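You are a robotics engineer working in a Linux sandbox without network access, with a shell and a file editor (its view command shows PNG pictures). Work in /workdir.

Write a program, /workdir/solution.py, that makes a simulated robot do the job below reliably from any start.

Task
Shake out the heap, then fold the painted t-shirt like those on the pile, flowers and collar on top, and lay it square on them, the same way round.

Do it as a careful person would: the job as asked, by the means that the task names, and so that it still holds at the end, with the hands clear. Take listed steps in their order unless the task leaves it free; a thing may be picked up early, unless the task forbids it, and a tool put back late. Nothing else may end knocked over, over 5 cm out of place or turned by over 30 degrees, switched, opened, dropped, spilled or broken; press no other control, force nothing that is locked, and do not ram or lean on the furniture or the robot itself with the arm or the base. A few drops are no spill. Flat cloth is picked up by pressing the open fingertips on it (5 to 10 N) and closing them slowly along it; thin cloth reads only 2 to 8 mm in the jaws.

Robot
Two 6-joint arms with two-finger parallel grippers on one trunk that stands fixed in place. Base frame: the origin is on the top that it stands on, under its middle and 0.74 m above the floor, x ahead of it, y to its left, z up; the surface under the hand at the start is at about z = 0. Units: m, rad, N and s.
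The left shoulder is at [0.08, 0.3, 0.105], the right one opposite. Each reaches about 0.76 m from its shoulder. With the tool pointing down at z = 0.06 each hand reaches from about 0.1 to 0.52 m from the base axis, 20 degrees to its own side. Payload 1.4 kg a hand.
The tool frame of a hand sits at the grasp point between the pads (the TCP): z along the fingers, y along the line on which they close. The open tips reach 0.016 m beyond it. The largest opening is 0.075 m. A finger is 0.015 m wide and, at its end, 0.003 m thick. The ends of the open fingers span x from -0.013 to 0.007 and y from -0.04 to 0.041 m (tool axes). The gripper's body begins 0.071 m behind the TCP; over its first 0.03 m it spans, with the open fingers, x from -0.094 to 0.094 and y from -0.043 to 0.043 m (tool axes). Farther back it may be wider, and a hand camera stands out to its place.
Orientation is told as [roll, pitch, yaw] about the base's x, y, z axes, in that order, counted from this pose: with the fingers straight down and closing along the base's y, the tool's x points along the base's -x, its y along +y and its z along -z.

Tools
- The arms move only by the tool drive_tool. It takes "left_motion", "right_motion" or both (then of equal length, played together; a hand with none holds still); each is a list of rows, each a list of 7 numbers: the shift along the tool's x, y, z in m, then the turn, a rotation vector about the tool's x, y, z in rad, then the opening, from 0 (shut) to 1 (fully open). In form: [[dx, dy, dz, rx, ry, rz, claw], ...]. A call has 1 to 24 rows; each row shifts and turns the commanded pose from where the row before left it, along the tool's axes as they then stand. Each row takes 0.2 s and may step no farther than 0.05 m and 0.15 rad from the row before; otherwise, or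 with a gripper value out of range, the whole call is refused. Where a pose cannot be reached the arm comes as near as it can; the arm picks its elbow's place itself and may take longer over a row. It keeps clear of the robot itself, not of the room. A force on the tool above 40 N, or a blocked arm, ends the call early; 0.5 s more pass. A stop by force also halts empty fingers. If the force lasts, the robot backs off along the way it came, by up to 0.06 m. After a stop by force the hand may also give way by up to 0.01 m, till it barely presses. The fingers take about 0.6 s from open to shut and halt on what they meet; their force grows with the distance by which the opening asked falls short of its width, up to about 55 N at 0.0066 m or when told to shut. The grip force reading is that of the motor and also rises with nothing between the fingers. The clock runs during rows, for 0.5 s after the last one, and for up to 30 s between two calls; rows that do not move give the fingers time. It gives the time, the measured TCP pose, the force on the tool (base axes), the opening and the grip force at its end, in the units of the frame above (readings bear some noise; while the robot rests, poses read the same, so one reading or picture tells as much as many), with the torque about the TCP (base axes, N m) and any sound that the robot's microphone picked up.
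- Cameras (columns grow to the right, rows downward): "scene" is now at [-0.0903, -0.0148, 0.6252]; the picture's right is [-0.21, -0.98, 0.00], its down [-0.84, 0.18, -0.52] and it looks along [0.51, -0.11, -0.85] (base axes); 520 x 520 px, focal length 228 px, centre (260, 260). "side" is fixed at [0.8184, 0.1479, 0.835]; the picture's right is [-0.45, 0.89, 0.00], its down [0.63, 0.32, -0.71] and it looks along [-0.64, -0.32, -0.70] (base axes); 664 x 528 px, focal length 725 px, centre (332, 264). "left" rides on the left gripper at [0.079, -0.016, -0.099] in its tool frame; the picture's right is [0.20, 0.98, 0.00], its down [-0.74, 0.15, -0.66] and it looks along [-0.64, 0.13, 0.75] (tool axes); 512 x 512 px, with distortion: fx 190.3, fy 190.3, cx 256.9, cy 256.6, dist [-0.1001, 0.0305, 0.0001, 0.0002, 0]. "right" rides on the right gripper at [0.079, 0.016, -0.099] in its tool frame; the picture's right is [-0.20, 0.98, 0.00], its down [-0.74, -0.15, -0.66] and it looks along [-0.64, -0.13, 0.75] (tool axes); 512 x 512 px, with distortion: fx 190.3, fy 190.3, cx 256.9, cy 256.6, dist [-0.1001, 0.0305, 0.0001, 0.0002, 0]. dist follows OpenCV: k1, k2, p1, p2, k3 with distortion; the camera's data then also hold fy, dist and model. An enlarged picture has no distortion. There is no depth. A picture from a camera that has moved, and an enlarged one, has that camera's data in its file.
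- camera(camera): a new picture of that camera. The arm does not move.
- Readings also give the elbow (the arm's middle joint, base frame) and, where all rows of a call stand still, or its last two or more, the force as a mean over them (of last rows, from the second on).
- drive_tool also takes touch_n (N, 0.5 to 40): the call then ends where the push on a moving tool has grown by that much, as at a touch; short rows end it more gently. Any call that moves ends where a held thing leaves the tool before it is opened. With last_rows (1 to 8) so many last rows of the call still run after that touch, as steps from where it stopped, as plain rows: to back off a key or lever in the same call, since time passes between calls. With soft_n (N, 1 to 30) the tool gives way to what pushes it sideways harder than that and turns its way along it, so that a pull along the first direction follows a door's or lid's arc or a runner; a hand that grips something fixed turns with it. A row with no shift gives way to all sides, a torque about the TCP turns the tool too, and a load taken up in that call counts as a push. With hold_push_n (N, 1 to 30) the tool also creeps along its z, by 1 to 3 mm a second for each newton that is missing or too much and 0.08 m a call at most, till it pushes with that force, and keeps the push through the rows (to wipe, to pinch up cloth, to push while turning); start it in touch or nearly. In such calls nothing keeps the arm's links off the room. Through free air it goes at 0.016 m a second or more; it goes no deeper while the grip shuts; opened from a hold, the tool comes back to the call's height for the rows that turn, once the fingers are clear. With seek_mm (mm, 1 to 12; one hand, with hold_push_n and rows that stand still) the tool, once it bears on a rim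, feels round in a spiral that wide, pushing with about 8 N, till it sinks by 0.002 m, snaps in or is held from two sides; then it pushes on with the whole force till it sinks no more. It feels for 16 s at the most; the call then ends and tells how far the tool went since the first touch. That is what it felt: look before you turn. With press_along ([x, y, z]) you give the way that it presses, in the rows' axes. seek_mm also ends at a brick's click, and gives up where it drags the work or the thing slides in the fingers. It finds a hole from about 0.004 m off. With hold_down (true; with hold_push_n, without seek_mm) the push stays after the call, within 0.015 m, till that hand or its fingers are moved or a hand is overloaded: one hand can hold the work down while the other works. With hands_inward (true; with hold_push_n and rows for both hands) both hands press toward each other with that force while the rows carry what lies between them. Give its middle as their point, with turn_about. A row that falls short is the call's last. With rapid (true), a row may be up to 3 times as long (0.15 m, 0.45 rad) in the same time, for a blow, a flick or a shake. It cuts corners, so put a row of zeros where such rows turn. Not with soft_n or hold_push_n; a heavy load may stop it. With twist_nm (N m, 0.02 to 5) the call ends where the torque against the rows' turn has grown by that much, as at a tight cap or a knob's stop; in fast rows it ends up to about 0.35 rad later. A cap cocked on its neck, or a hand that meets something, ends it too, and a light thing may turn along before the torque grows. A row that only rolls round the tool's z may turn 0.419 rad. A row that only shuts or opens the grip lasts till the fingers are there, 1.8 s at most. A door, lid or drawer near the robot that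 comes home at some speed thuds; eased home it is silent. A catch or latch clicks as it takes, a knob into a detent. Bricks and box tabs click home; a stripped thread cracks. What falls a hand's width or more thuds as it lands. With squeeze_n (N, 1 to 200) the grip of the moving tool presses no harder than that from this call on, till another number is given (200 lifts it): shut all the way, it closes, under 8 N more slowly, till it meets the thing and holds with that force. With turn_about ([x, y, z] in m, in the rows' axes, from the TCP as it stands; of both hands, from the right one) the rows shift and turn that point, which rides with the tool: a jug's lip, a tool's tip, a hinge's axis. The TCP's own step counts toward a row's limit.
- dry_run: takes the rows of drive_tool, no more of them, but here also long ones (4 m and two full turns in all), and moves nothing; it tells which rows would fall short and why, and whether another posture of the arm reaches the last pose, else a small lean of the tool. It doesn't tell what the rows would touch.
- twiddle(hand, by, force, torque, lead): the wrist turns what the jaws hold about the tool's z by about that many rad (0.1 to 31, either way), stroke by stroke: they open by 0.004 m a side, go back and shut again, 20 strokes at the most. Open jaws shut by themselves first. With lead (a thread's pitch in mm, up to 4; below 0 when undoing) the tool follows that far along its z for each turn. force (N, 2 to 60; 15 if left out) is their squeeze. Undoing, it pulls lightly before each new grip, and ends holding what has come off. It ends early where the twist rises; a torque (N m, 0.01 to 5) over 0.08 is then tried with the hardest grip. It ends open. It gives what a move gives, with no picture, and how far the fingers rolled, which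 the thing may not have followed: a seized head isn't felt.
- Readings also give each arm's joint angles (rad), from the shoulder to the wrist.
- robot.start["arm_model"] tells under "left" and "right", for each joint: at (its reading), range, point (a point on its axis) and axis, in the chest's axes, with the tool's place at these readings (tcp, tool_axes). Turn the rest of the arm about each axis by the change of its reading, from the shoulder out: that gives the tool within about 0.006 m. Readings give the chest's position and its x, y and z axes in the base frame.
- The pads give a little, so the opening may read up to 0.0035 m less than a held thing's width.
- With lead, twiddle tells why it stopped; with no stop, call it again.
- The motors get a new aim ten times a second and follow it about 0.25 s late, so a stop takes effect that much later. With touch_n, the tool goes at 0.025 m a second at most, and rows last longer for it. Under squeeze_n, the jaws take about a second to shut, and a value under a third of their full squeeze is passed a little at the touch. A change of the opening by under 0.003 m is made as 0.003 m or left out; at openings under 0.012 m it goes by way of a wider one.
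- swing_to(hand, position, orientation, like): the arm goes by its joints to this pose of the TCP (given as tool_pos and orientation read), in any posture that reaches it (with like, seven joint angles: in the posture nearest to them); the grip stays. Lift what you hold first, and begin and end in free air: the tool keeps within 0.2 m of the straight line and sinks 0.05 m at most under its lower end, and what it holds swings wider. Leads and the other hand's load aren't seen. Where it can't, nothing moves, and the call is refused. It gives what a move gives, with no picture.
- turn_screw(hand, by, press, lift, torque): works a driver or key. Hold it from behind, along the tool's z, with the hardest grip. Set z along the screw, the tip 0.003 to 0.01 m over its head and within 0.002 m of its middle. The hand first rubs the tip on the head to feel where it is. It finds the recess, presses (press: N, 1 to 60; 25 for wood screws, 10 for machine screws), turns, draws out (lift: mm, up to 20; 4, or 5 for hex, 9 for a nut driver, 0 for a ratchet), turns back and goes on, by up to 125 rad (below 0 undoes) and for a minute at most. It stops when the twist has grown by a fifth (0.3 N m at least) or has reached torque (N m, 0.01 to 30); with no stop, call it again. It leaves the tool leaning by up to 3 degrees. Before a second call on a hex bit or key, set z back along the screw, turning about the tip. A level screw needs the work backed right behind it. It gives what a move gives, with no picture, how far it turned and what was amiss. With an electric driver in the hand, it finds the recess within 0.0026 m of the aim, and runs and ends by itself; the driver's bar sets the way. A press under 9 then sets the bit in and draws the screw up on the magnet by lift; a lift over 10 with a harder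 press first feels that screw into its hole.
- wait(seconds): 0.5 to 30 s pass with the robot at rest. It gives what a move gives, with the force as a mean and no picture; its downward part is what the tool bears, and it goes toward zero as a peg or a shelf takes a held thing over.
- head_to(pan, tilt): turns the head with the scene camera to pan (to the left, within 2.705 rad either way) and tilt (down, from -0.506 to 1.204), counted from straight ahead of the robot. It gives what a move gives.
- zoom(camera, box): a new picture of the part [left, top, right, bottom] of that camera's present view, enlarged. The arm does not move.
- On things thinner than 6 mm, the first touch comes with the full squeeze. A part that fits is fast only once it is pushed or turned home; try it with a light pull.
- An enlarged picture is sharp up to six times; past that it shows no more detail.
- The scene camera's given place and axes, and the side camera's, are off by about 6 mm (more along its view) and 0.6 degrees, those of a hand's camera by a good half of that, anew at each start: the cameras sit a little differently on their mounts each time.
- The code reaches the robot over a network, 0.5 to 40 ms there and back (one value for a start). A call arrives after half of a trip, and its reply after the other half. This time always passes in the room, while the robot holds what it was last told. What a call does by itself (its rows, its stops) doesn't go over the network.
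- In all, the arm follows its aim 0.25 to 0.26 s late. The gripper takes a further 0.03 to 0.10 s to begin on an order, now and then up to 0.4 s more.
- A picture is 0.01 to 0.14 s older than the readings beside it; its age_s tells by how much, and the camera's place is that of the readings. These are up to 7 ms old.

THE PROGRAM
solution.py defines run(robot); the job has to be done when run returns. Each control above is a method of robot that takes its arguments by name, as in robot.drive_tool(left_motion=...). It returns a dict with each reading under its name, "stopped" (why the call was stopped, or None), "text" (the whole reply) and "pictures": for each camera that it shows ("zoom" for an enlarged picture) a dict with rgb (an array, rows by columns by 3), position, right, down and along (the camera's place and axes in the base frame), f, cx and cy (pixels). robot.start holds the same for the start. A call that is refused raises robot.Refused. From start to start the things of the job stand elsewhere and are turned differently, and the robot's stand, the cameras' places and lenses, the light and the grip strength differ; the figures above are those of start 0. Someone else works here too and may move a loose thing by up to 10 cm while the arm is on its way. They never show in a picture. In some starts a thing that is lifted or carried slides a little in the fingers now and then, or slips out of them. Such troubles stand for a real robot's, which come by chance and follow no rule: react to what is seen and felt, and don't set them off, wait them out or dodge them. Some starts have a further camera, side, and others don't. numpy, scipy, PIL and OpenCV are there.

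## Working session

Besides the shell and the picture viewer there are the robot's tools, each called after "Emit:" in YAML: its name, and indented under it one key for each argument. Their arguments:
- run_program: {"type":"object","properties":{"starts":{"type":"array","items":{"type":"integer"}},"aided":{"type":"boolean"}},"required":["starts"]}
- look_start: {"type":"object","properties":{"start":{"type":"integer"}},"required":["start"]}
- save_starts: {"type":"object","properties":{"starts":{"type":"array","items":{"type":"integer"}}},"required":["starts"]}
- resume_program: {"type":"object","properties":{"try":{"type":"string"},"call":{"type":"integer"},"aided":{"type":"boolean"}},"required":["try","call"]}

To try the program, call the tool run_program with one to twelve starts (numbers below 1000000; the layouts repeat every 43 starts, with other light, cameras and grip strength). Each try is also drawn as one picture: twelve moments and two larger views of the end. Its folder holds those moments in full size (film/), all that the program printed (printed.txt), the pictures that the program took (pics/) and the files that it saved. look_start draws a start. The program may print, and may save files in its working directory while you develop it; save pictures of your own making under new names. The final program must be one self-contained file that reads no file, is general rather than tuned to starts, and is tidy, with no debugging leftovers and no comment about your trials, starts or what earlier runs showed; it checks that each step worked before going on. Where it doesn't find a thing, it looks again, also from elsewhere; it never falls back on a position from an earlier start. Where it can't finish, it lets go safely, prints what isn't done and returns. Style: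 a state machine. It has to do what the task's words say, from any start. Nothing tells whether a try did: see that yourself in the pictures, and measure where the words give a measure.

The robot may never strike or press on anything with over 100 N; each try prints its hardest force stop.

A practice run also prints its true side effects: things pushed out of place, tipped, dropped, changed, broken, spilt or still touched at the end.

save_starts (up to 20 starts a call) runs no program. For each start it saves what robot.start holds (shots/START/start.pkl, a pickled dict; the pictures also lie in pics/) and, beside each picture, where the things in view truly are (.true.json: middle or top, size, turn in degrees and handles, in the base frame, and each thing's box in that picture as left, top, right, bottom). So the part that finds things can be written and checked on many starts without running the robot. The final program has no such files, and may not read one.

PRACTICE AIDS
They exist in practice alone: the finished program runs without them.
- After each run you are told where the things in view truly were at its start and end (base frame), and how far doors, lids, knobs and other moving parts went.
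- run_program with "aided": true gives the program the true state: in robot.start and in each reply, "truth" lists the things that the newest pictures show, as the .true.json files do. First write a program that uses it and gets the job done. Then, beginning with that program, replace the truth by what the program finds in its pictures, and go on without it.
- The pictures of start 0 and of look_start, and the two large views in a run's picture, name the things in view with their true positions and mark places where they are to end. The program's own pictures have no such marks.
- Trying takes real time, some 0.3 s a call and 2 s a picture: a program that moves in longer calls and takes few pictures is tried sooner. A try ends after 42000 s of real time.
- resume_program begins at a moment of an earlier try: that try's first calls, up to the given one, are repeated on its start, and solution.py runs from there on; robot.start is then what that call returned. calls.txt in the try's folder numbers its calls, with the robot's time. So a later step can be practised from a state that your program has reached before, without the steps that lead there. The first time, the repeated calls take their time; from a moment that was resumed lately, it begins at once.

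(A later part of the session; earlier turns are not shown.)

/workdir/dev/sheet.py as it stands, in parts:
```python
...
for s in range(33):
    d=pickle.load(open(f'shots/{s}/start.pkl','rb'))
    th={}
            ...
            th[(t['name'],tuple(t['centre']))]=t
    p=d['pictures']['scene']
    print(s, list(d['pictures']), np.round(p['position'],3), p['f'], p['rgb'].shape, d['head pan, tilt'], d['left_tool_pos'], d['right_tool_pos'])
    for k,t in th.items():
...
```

View /workdir/dev/sheet0.png

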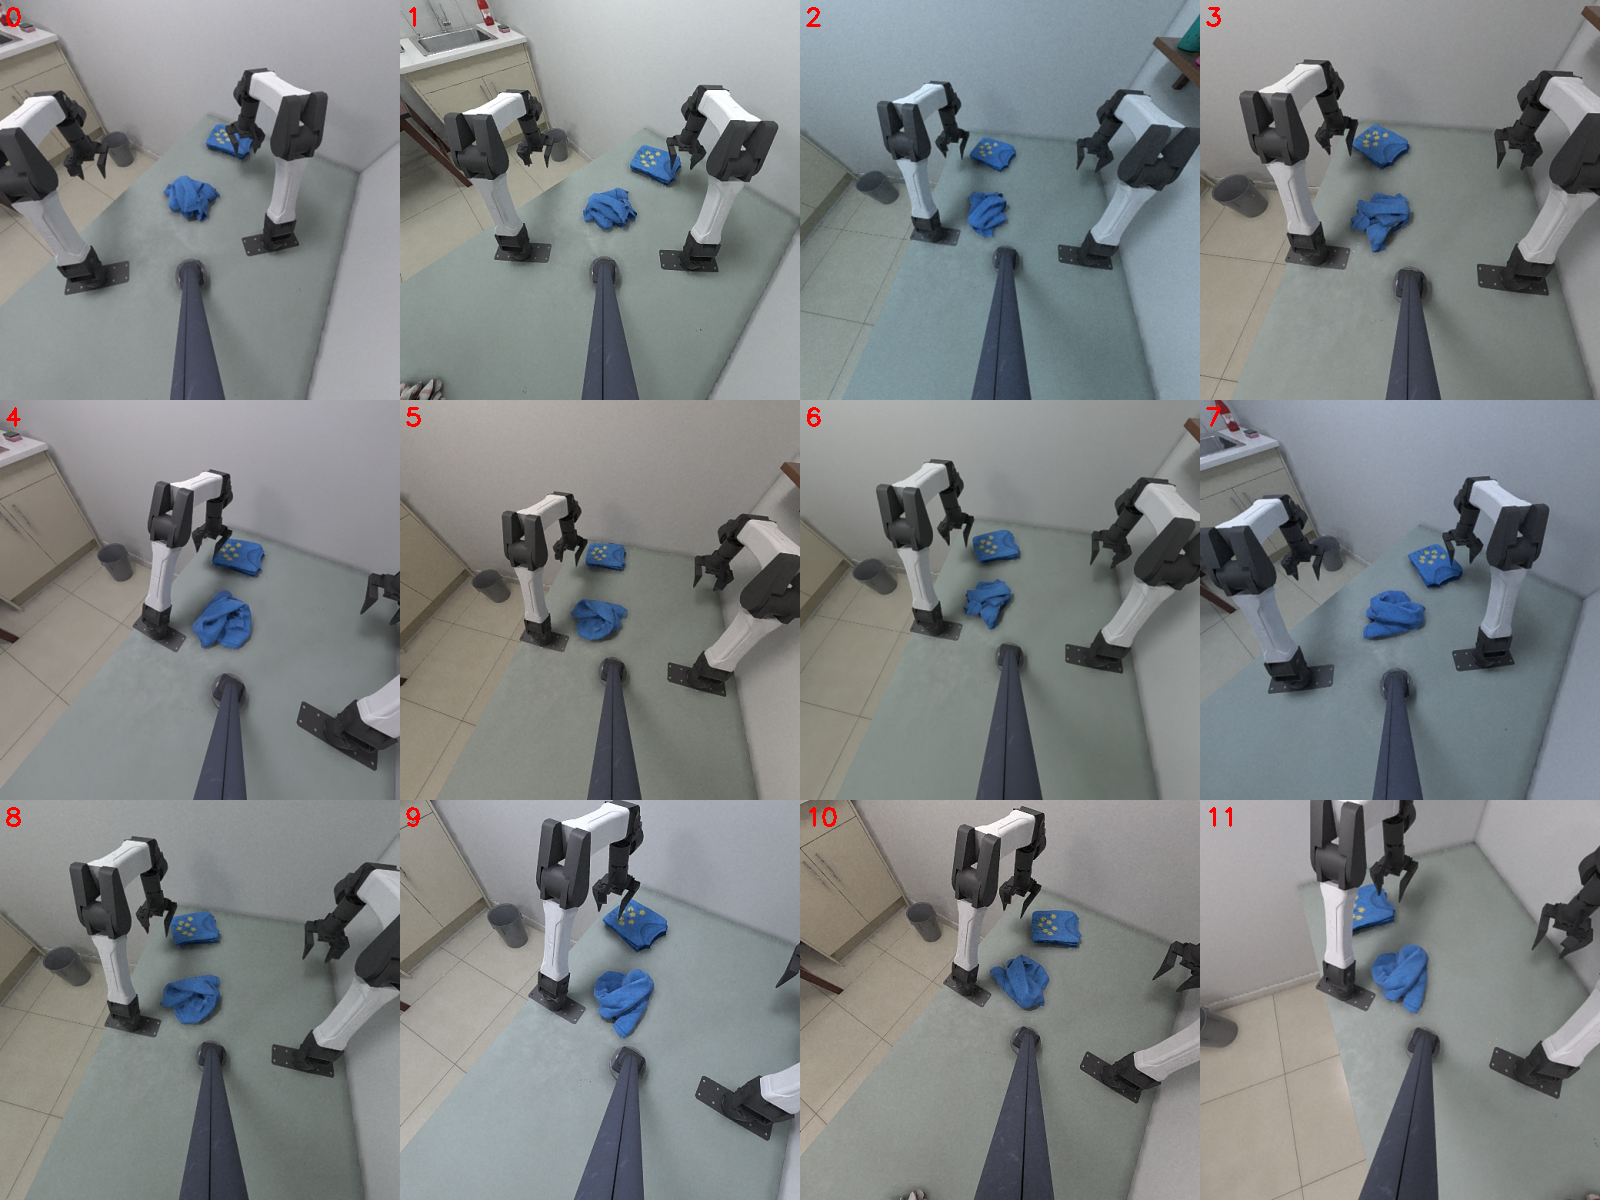

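View /workdir/dev/sheet1.png

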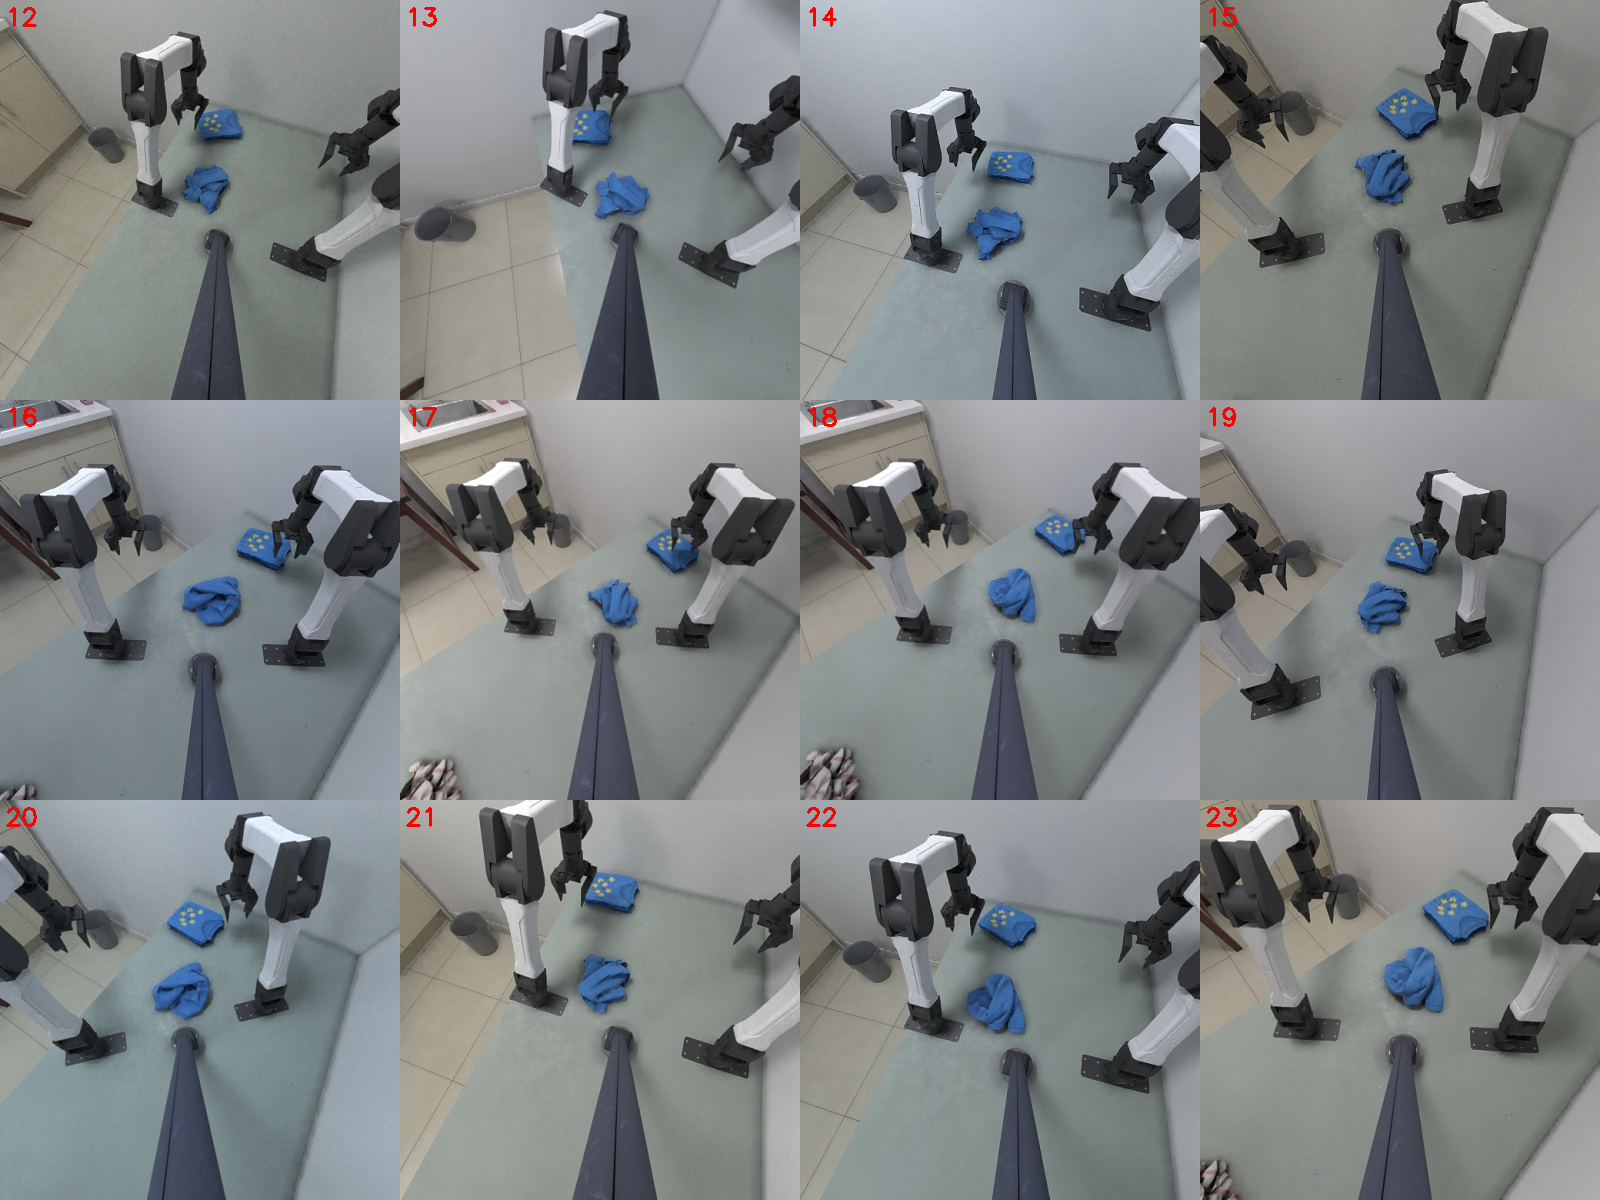

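```bash
cd /workdir && cat > dev/ortho.py <<'EOF'
import pickle, numpy as np, cv2, json, glob
def project(p,P):
    d=P-np.array(p['position'])
    x=d@np.array(p['right']);y=d@np.array(p['down']);z=d@np.array(p['along'])
    z=np.where(z<1e-3,1e-3,z)
    x=x/z;y=y/z
    if 'dist' in p:
        k1,k2,p1,p2,k3=p['dist'];r2=x*x+y*y
        g=1+k1*r2+k2*r2*r2+k3*r2**3
        x,y=x*g+2*p1*x*y+p2*(r2+2*x*x),y*g+p1*(r2+2*y*y)+2*p2*x*y
    return x*p['f']+p['cx'],y*p.get('fy',p['f'])+p['cy']
def ortho(p,x0=-0.3,x1=1.0,y0=-0.8,y1=0.8,res=0.004,z=0,grid=0.1):
    xs=np.arange(x1,x0,-res);ys=np.arange(y1,y0,-res)
    X,Y=np.meshgrid(xs,ys,indexing='ij')
    u,v=project(p,np.stack([X,Y,X*0+z],-1))
    im=cv2.remap(np.ascontiguousarray(p['rgb'][...,::-1]),u.astype('f4'),v.astype('f4'),cv2.INTER_LINEAR)
    if grid:
        ov=im.copy()
        for x in np.arange(np.ceil(x0/grid)*grid,x1,grid):
            r=int(round((x1-x)/res));cv2.line(ov,(0,r),(im.shape[1],r),(0,0,255) if abs(x)<1e-6 else (255,255,255),1)
        for y in np.arange(np.ceil(y0/grid)*grid,y1,grid):
            c=int(round((y1-y)/res));cv2.line(ov,(c,0),(c,im.shape[0]),(0,0,255) if abs(y)<1e-6 else (255,255,255),1)
        im=cv2.addWeighted(im,0.75,ov,0.25,0)
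    return im
if __name__=='__main__':
    ims=[]
    for s in range(33):
        d=pickle.load(open(f'shots/{s}/start.pkl','rb'))
        im=ortho(d['pictures']['scene'])
        cv2.putText(im,str(s),(5,25),0,0.8,(0,0,255),2)
        ims.append(im)
    while len(ims)%16: ims.append(ims[0]*0)
    for k in range(len(ims)//16):
        cv2.imwrite(f'dev/osheet{k}.png',np.vstack([np.hstack(ims[k*16+r*4:k*16+r*4+4]) for r in range(4)]))
EOF
python3 dev/ortho.py
```

```text
(no output)
```

View /workdir/dev/osheet0.png

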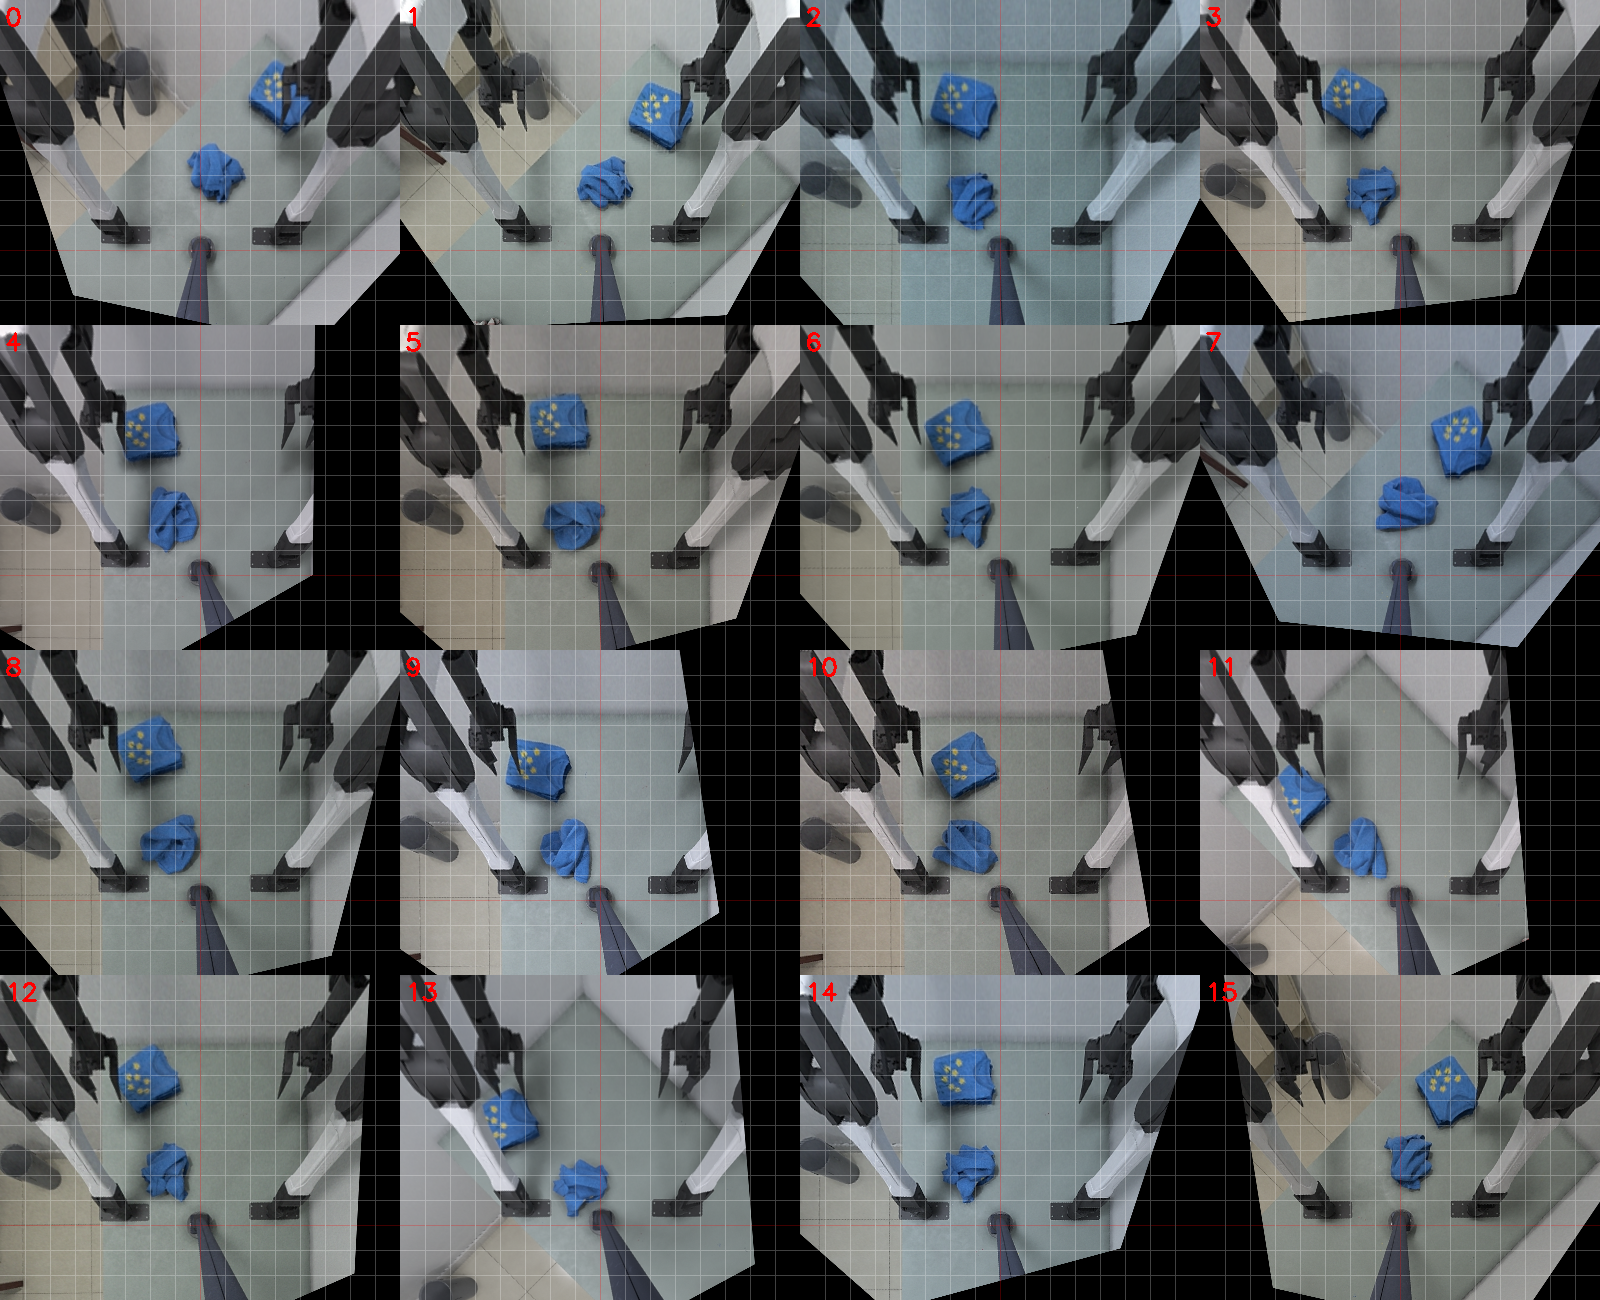

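```bash
cd /workdir && cat > dev/lib0.py <<'EOF'
import numpy as np, time, cv2
from scipy.spatial.transform import Rotation as Rot
R0=np.diag([-1.,1,-1])
np.set_printoptions(precision=4,suppress=True,linewidth=200)
def rpy(r,p,y): return Rot.from_euler('xyz',[r,p,y]).as_matrix()@R0
class Bot:
    def __init__(s,robot):
        s.r=robot; s.last=robot.start
        s.cmd={h:s.pose(h) for h in('left','right')}
        s.claw={h:min(1,s.last[h+'_grip_width']/0.075) for h in('left','right')}
    def pose(s,h): return np.array(s.last[h+'_tool_pos']),rpy(*s.last[h+'_orientation'])
    def call(s,name,**k):
        t=time.time()
        out=getattr(s.r,name)(**k)
        if 'left_tool_pos' in out: s.last=out
        print(f'[{name} wall {time.time()-t:.1f}s clock {out.get("clock")} stopped {out.get("stopped")} pics {list(out.get("pictures",{}))}]')
        return out
    def show(s,h):
        l=s.last
        print('   ',h,'cmd',s.cmd[h][0],'pos',l[h+'_tool_pos'],'ori',l[h+'_orientation'],'F',l[h+'_wrist_force'],'w',l[h+'_grip_width'],'gf',l[h+'_gripper_force'])
    def rows(s,h,way):
        p,R=s.cmd[h];rows=[]
        for q,Q,c in way:
            rows.append([*(R.T@(q-p)),*Rot.from_matrix(R.T@Q).as_rotvec(),c]);p,R=q,Q
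        s.cmd[h]=(p,R);s.claw[h]=c
        return [[float(x) for x in r] for r in rows]
    def go(s,step=0.045,hold=0,kw={},**t):
        n=1;T={}
        for h,(q,Q,c) in t.items():
            p,R=s.cmd[h]
            q=p if q is None else np.array(q,float);Q=R if Q is None else Q;c=s.claw[h] if c is None else c
            rv=Rot.from_matrix(R.T@Q).as_rotvec()
            n=max(n,int(np.ceil(np.linalg.norm(q-p)/step)),int(np.ceil(np.linalg.norm(rv)/0.14)))
            T[h]=(p,R,q,rv,c)
        W={h:[(p+(q-p)*min(i,n)/n,R@Rot.from_rotvec(rv*min(i,n)/n).as_matrix(),c) for i in range(1,n+1+hold)] for h,(p,R,q,rv,c) in T.items()}
        for a in range(0,n+hold,24):
            out=s.call('drive_tool',**{h+'_motion':s.rows(h,W[h][a:a+24]) for h in W},**kw)
        for h in t: s.show(h)
        return out
EOF
cat dev/lib0.py > solution.py; cat >> solution.py <<'EOF'
def run(robot):
    b=Bot(robot)
    print(dir(robot))
    print(robot.start['truth'])
    o=b.go(left=([0.2,0.33,0.3],rpy(0,0,0),1),right=([0.2,-0.33,0.3],rpy(0,0,0),1))
    print(o['text']); print(o.keys()); print(o.get('truth'))
    o=b.call('head_to',pan=0.2,tilt=0.85)
    print(o['text'])
    o=b.call('camera',camera='scene')
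    p=o['pictures']['scene']
    def px(P):
        d=np.array(P)-p['position'];z=d@p['along']
        return d@p['right']/z*p['f']+p['cx'],d@p['down']/z*p['f']+p['cy']
    u,v=px([0.59,0.162,0.04])
    o=b.call('zoom',camera='scene',box=[u-50,v-50,u+50,v+50])
    print(o['text'],{k:(v if k!='rgb' else v.shape) for k,v in o['pictures']['zoom'].items()})
    u,v=px([0.209,0.102,0.04])
    o=b.call('zoom',camera='scene',box=[u-60,v-60,u+60,v+60])
    b.go(left=([0.42,0.17,0.15],rpy(0,0,0),1))
    b.call('camera',camera='left')
    b.go(left=([0.21,0.10,0.15],rpy(0,0,-0.8),1))
    b.go(left=([0.21,0.10,0.03],None,1))
    o=b.go(left=(None,None,0))
    print(o['text'])
    b.go(left=([0.3,0.05,0.25],None,0))
    b.go(left=([0.3,0.0,0.55],rpy(0,-1.2,-0.8),0))
    o=b.call('camera',camera='scene')
    print(o.get('truth'))
    b.call('camera',camera='side')
    o=b.call('wait',seconds=2)
    print(o['text'])
    b.call('camera',camera='scene')
EOF
```

```text
(no output)
```

Emit:
run_program:
  starts: [5]
  aided: true

```text
start 5: the program ran to its end; ended at 18 s after 16 calls; force stops 1, the hardest at 66 N; side effects: painted tee is still touched; picture: runs/004_start5/film.png
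truly, at the start (base frame, m): painted t-shirt middle [0.209, 0.102, 0.027], its own corners (two of the hem, then the upper outer ends) [[0.217, 0.096, 0.001], [0.196, 0.15, 0.001], [0.183, 0.188, 0.002], [0.24, 0.016, 0.001]], the middle of its top edge [0.237, 0.206, 0.003], 24% lying open; folded blue t-shirt middle [0.59, 0.162, 0.031], turned -172.0 degrees; folded blue t-shirt middle [0.597, 0.157, 0.01], turned -174.0 degrees
truly, at the end (base frame, m): painted t-shirt middle [0.354, 0.031, 0.277], its own corners (two of the hem, then the upper outer ends) [[0.404, 0.016, 0.161], [0.349, 0.02, 0.059], [0.318, 0.044, 0.117], [0.391, -0.008, 0.391]], the middle of its top edge [0.353, 0.096, 0.348], 12% lying open; pink painted ornament middle [0.412, -0.405, 0.56], turned -110.0 degrees; teal painted ornament middle [0.522, -0.405, 0.59], turned 180.0 degrees
02, -0.01]
right_grip_width: 0.0749
right_gripper_force: 0.0
right_joint angles: [-0.002, 0.312, 0.0, 1.344, 1.503, 1.569, -0.002]
right_elbow: [0.1611, -0.3001, 0.356]
left joints allow a turn about the tool's z of: [1.92, -2.269]
chest position: [-0.0001, 0.0001, 0.105]
chest axes: [[1.0, 0.0, 0.0], [0.0, 1.0, 0.0], [0.0, 0.0, 1.0]]
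head pan, tilt: [0.201, 0.85]
stops so far: 2, the hardest at 66 N
[drive_tool wall 8.9s clock 13.3 stopped None pics []]
    left cmd [0.3  0.05 0.25] pos [0.3335, 0.1101, 0.1544] ori [-0.014, -0.002, -0.789] F [-2.9, 0.2, -2.7] w 0.0035 gf 17.6
[drive_tool wall 12.7s clock 15.6 stopped None pics []]
    left cmd [0.3  0.   0.55] pos [0.3391, 0.0625, 0.4479] ori [-0.038, -1.169, -0.759] F [-1.5, 1.9, -5.1] w 0.0035 gf 17.7
[camera wall 0.4s clock None stopped None pics ['scene']]
[{'name': 'painted t-shirt', 'centre': [0.355, 0.027, 0.277], 'corners': [[0.35, 0.112, 0.305], [0.272, -0.038, 0.124], [0.345, -0.052, 0.151], [0.444, 0.057, 0.178]], 'top_z': 0.481, 'own_corners': [[0.406, 0.013, 0.162], [0.353, 0.012, 0.058], [0.31, 0.033, 0.119], [0.393, -0.007, 0.391]], 'lies_open': 0.12, 'neck': [0.357, 0.092, 0.348]}, {'name': 'pink painted ornament', 'centre': [0.412, -0.405, 0.56], 'size': [0.068, 0.068, 0.18], 'yaw': -110.0, 'tilt': 0, 'foot_top_z': [0.47, 0.65]}, {'name': 'teal painted ornament', 'centre': [0.522, -0.405, 0.59], 'size': [0.06, 0.06, 0.24], 'yaw': 180.0, 'tilt': 0, 'foot_top_z': [0.47, 0.71]}]
[camera wall 0.5s clock None stopped None pics ['side']]
[wait wall 12.4s clock 18.2 stopped None pics []]
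clock: 18.2
left_tool_pos: [0.3392, 0.0626, 0.4487]
left_orientation: [-0.036, -1.173, -0.761]
left_wrist_force: [-0.8, 1.1, -1.7]
left_mean force: [-0.15, 0.83, -2.3]
left_moment: [0.04, 0.05, -0.06]
left_grip_width: 0.0035
left_gripper_force: 17.9
left_joint angles: [0.646, 0.037, 0.0, 0.763, 1.175, 1.428, -0.045]
left_elbow: [0.084, 0.282, 0.369]
right_tool_pos: [0.3618, -0.3004, 0.1555]
right_orientation: [0.002, 0.02, 0.0]
right_wrist_force: [0.9, -0.1, 0.0]
right_mean force: [0.58, 0.02, 0.25]
right_moment: [0.0, 0.02, 0.04]
right_grip_width: 0.0749
right_gripper_force: 0.0
right_joint angles: [-0.002, 0.312, 0.0, 1.346, 1.503, 1.569, -0.002]
right_elbow: [0.1611, -0.3001, 0.356]
chest position: [-0.0001, 0.0001, 0.105]
chest axes: [[1.0, 0.0, 0.0], [0.0, 1.0, 0.0], [0.0, 0.0, 1.0]]
head pan, tilt: [0.201, 0.85]
stops so far: 2, the hardest at 66 N
[camera wall 0.4s clock None stopped None pics ['scene']]
```

```bash
cd /workdir; ls runs/004_start5 runs/004_start5/*/; cat runs/004_start5/calls.txt | cut -c1-200; grep -v -E "^(left|right)_|^chest" runs/004_start5/printed.txt | cut -c1-600 | head -70
```

```text
runs/004_start5:
calls.txt
film
film.png
pics
printed.txt
solution.py

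runs/004_start5/film/:
00_0s.png
01_0s.png
02_2s.png
03_2s.png
04_12s.png
05_12s.png
06_16s.png
07_16s.png
08_18s.png
09_18s.png
10_18s.png
11_18s.png

runs/004_start5/pics/:
000_left.json
000_left.png
000_right.json
000_right.png
000_scene.json
000_scene.png
000_side.json
000_side.png
003_scene.json
003_scene.png
004_zoom.json
004_zoom.png
005_zoom.json
005_zoom.png
007_left.json
007_left.png
014_scene.json
014_scene.png
015_side.json
015_side.png
017_scene.json
017_scene.png
1 1.1 s drive_tool
2 2.2 s head_to
3 2.2 s camera
4 2.2 s zoom
5 2.2 s zoom
6 3.7 s drive_tool
7 3.7 s camera
8 5.4 s drive_tool
9 6.5 s drive_tool
10 12.0 s drive_tool
11 13.3 s drive_tool
12 15.6 s drive_tool
13 15.6 s camera
14 15.7 s camera
15 18.2 s wait
16 18.2 s camera
['Refused', '__class__', '__copy__', '__deepcopy__', '__delattr__', '__dict__', '__dir__', '__doc__', '__eq__', '__firstlineno__', '__format__', '__ge__', '__getattr__', '__getattribute__', '__getstate__', '__gt__', '__hash__', '__init__', '__init_subclass__', '__le__', '__lt__', '__module__', '__ne__', '__new__', '__reduce__', '__reduce_ex__', '__repr__', '__setattr__', '__sizeof__', '__static_attributes__', '__str__', '__subclasshook__', '__weakref__', '_answer', '_n', 'start']
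[{'name': 'painted t-shirt', 'centre': [0.209, 0.102, 0.027], 'corners': [[0.272, 0.201, 0.008], [0.106, 0.168, 0.007], [0.133, 0.042, 0.044], [0.281, -0.014, 0.003]], 'top_z': 0.077, 'own_corners': [[0.217, 0.096, 0.001], [0.196, 0.15, 0.001], [0.183, 0.188, 0.002], [0.24, 0.016, 0.001]], 'lies_open': 0.24, 'neck': [0.237, 0.206, 0.003]}, {'name': 'folded blue t-shirt', 'centre': [0.59, 0.162, 0.031], 'size': [0.189, 0.229, 0.021], 'yaw': -172.0, 'tilt': 0, 'foot_top_z': [0.021, 0.042]}, {'name': 'folded blue t-shirt', 'centre': [0.597, 0.157, 0.01], 'size': [0.189, 0.229, 0.021], 'yaw': -174
[drive_tool wall 0.7s clock 1.1 stopped stopped in row 3 (right hand): the arm was blocked; the commanded pose is now the measured one pics []]
    left cmd [0.2  0.33 0.3 ] pos [0.3612, 0.3025, 0.1538] ori [0.0, 0.021, 0.0] F [-3.8, -0.2, -2.1] w 0.0749 gf 0.1
    right cmd [ 0.2  -0.33  0.3 ] pos [0.3617, -0.3008, 0.1556] ori [0.002, 0.02, 0.0] F [1.3, 0.0, 1.0] w 0.0749 gf 0.0
clock: 1.1
left hand out of reach, approached as far as the arm can: row 2 (row 2: joint 4 at its end (1 is at the shoulder); short by 0.019 m and 0.0 rad)
right hand out of reach, approached as far as the arm can: row 2 (row 2: joint 4 at its end (1 is at the shoulder); short by 0.021 m and 0.0 rad)
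left joints allow a turn about the tool's z of: [2.094, -2.094]
right joints allow a turn about the tool's z of: [2.094, -2.094]
the right forearm leant on something, up to 13 N
head pan, tilt: [0.251, 1.002]
stops so far: 1
stopped in row 3 (right hand): the arm was blocked; the commanded pose is now the measured one
dict_keys(['stopped', 'text', 'clock', 'left_tool_pos', 'left_orientation', 'left_wrist_force', 'left_moment', 'left_grip_width', 'left_gripper_force', 'left_joint angles', 'left_elbow', 'left hand out of reach, approached as far as the arm can', 'right_tool_pos', 'right_orientation', 'right_wrist_force', 'right_moment', 'right_grip_width', 'right_gripper_force', 'right_joint angles', 'right_elbow', 'right hand out of reach, approached as far as the arm can', "left joints allow a turn about the tool's z of", "right joints allow a turn about the tool's z of", 'the right forearm leant on somethi
[{'name': 'painted t-shirt', 'centre': [0.209, 0.102, 0.027], 'corners': [[0.272, 0.201, 0.008], [0.106, 0.168, 0.007], [0.133, 0.042, 0.044], [0.281, -0.014, 0.003]], 'top_z': 0.077, 'own_corners': [[0.217, 0.096, 0.001], [0.196, 0.15, 0.001], [0.183, 0.188, 0.002], [0.24, 0.016, 0.001]], 'lies_open': 0.24, 'neck': [0.237, 0.206, 0.003]}, {'name': 'folded blue t-shirt', 'centre': [0.59, 0.162, 0.031], 'size': [0.189, 0.229, 0.021], 'yaw': -172.0, 'tilt': 0, 'foot_top_z': [0.021, 0.042]}, {'name': 'folded blue t-shirt', 'centre': [0.597, 0.157, 0.01], 'size': [0.189, 0.229, 0.021], 'yaw': -174
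[head_to wall 0.6s clock 2.2 stopped None pics []]
clock: 2.2
head pan, tilt: [0.201, 0.85]
stops so far: 1
[camera wall 0.4s clock None stopped None pics ['scene']]
[zoom wall 0.3s clock None stopped None pics ['zoom']]
5.20 times; it has an f, cx and cy of its own {'position': array([-0.0796,  0.0163,  0.6385]), 'right': array([ 0.1995, -0.9799,  0.    ]), 'down': array([-0.736 , -0.1498, -0.6602]), 'along': array([ 0.6469,  0.1317, -0.7511]), 'f': 1057.2, 'cx': 270.9, 'cy': 399.9, 'age_s': 0.111, 'rgb': (520, 520, 3)}
[zoom wall 0.3s clock None stopped None pics ['zoom']]
[drive_tool wall 0.8s clock 3.7 stopped None pics []]
    left cmd [0.42 0.17 0.15] pos [0.4898, 0.2099, 0.0681] ori [-0.002, 0.002, 0.001] F [2.5, -0.2, 1.8] w 0.0749 gf 0.1
[camera wall 0.4s clock None stopped None pics ['left']]
[drive_tool wall 2.5s clock 5.4 stopped None pics []]
    left cmd [0.21 0.1  0.15] pos [0.2799, 0.1382, 0.066] ori [-0.009, 0.011, -0.791] F [2.9, -2.1, 0.7] w 0.0749 gf 0.1
[drive_tool wall 8.5s clock 6.5 stopped stopped in row 3 (left hand): the force on the tool passed its limit at 66 N (the readings are from after the stop); the commanded pose is now the measured one pics []]
    left cmd [0.21 0.1  0.03] pos [0.2798, 0.1373, 0.0223] ori [-0.016, -0.005, -0.793] F [-1.1, 0.4, -0.4] w 0.0749 gf 0.1
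[drive_tool wall 47.8s clock 12.0 stopped None pics []]
    left cmd [0.21 0.1  0.03] pos [0.2801, 0.1368, 0.0214] ori [-0.012, -0.005, -0.792] F [0.7, 0.3, 2.0] w 0.0035 gf 17.1
clock: 12.0
left joints allow a turn about the tool's z of: [1.92, -2.269]
head pan, tilt: [0.201, 0.85]
stops so far: 2, the hardest at 66 N
[drive_tool wall 8.9s clock 13.3 stopped None pics []]
    left cmd [0.3  0.05 0.25] pos [0.3335, 0.1101, 0.1544] ori [-0.014, -0.002, -0.789] F [-2.9, 0.2, -2.7] w 0.0035 gf 17.6
[drive_tool wall 12.7s clock 15.6 stopped None pics []]
    left cmd [0.3  0.   0.55] pos [0.3391, 0.0625, 0.4479] ori [-0.038, -1.169, -0.759] F [-1.5, 1.9, -5.1] w 0.0035 gf 17.7
[camera wall 0.4s clock None stopped None pics ['scene']]
[{'name': 'painted t-shirt', 'centre': [0.355, 0.027, 0.277], 'corners': [[0.35, 0.112, 0.305], [0.272, -0.038, 0.124], [0.345, -0.052, 0.151], [0.444, 0.057, 0.178]], 'top_z': 0.481, 'own_corners': [[0.406, 0.013, 0.162], [0.353, 0.012, 0.058], [0.31, 0.033, 0.119], [0.393, -0.007, 0.391]], 'lies_open': 0.12, 'neck': [0.357, 0.092, 0.348]}, {'name': 'pink painted ornament', 'centre': [0.412, -0.405, 0.56], 'size': [0.068, 0.068, 0.18], 'yaw': -110.0, 'tilt': 0, 'foot_top_z': [0.47, 0.65]}, {'name': 'teal painted ornament', 'centre': [0.522, -0.405, 0.59], 'size': [0.06, 0.06, 0.24], 'yaw': 18
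[camera wall 0.5s clock None stopped None pics ['side']]
[wait wall 12.4s clock 18.2 stopped None pics []]
clock: 18.2
head pan, tilt: [0.201, 0.85]
stops so far: 2, the hardest at 66 N
[camera wall 0.4s clock None stopped None pics ['scene']]
```

View /workdir/runs/004_start5/film.png

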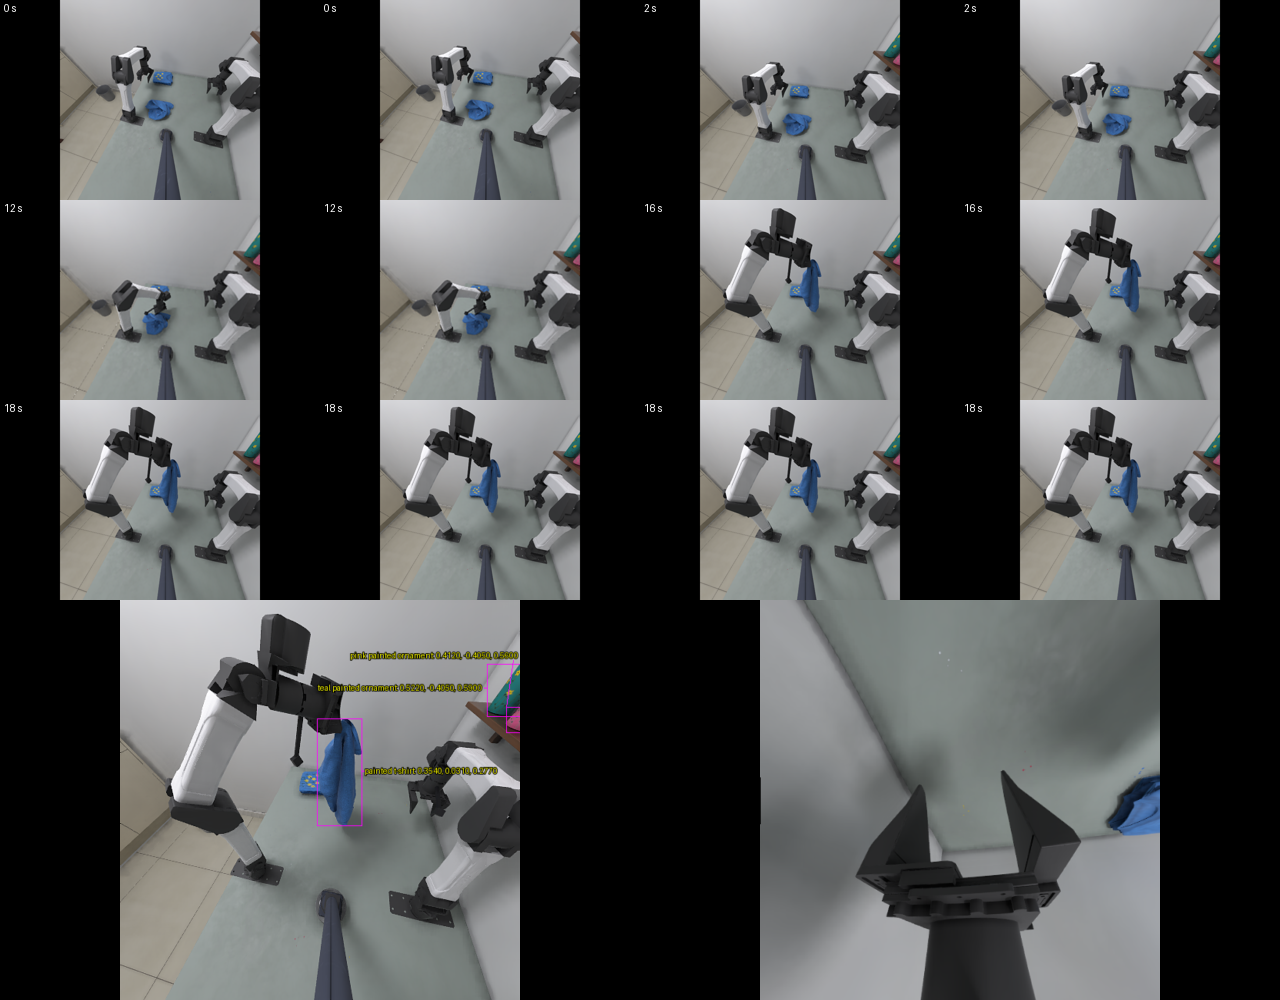

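```bash
cd /workdir && cat > dev/mont.py <<'EOF'
import sys,cv2,numpy as np,os
def mont(files,out,cols=3,size=520):
    ims=[]
    for f in files:
        im=cv2.imread(f) if isinstance(f,str) else f
        k=size/max(im.shape[:2]);im=cv2.resize(im,None,fx=k,fy=k,interpolation=cv2.INTER_AREA if k<1 else cv2.INTER_CUBIC)
        c=np.zeros((size,size,3),'u1');c[:im.shape[0],:im.shape[1]]=im[:size,:size]
        if isinstance(f,str): cv2.putText(c,os.path.basename(f)[:-4],(4,16),0,0.55,(0,0,255),2)
        ims.append(c)
    while len(ims)%cols: ims.append(ims[0]*0)
    cv2.imwrite(out,np.vstack([np.hstack(ims[i:i+cols]) for i in range(0,len(ims),cols)]))
if __name__=='__main__':
    mont(sys.argv[3:],'/workdir/dev/m.png',int(sys.argv[1]),int(sys.argv[2]))
EOF
P=runs/004_start5/pics; python3 dev/mont.py 3 520 $P/004_zoom.png $P/005_zoom.png $P/007_left.png $P/003_scene.png $P/015_side.png $P/000_side.png; python3 -c "import mujoco; print(mujoco.__version__)"; python3 - <<'EOF'
import pkgutil
print(sorted(m.name for m in pkgutil.iter_modules() if 'site-packages' in str(m.module_finder)))
EOF
```

```text
3.10.0
['OpenGL', 'PIL', 'absl', 'etils', 'fsspec', 'glfw', 'importlib_resources', 'mujoco', 'numpy', 'scipy', 'typing_extensions', 'zipp']
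```

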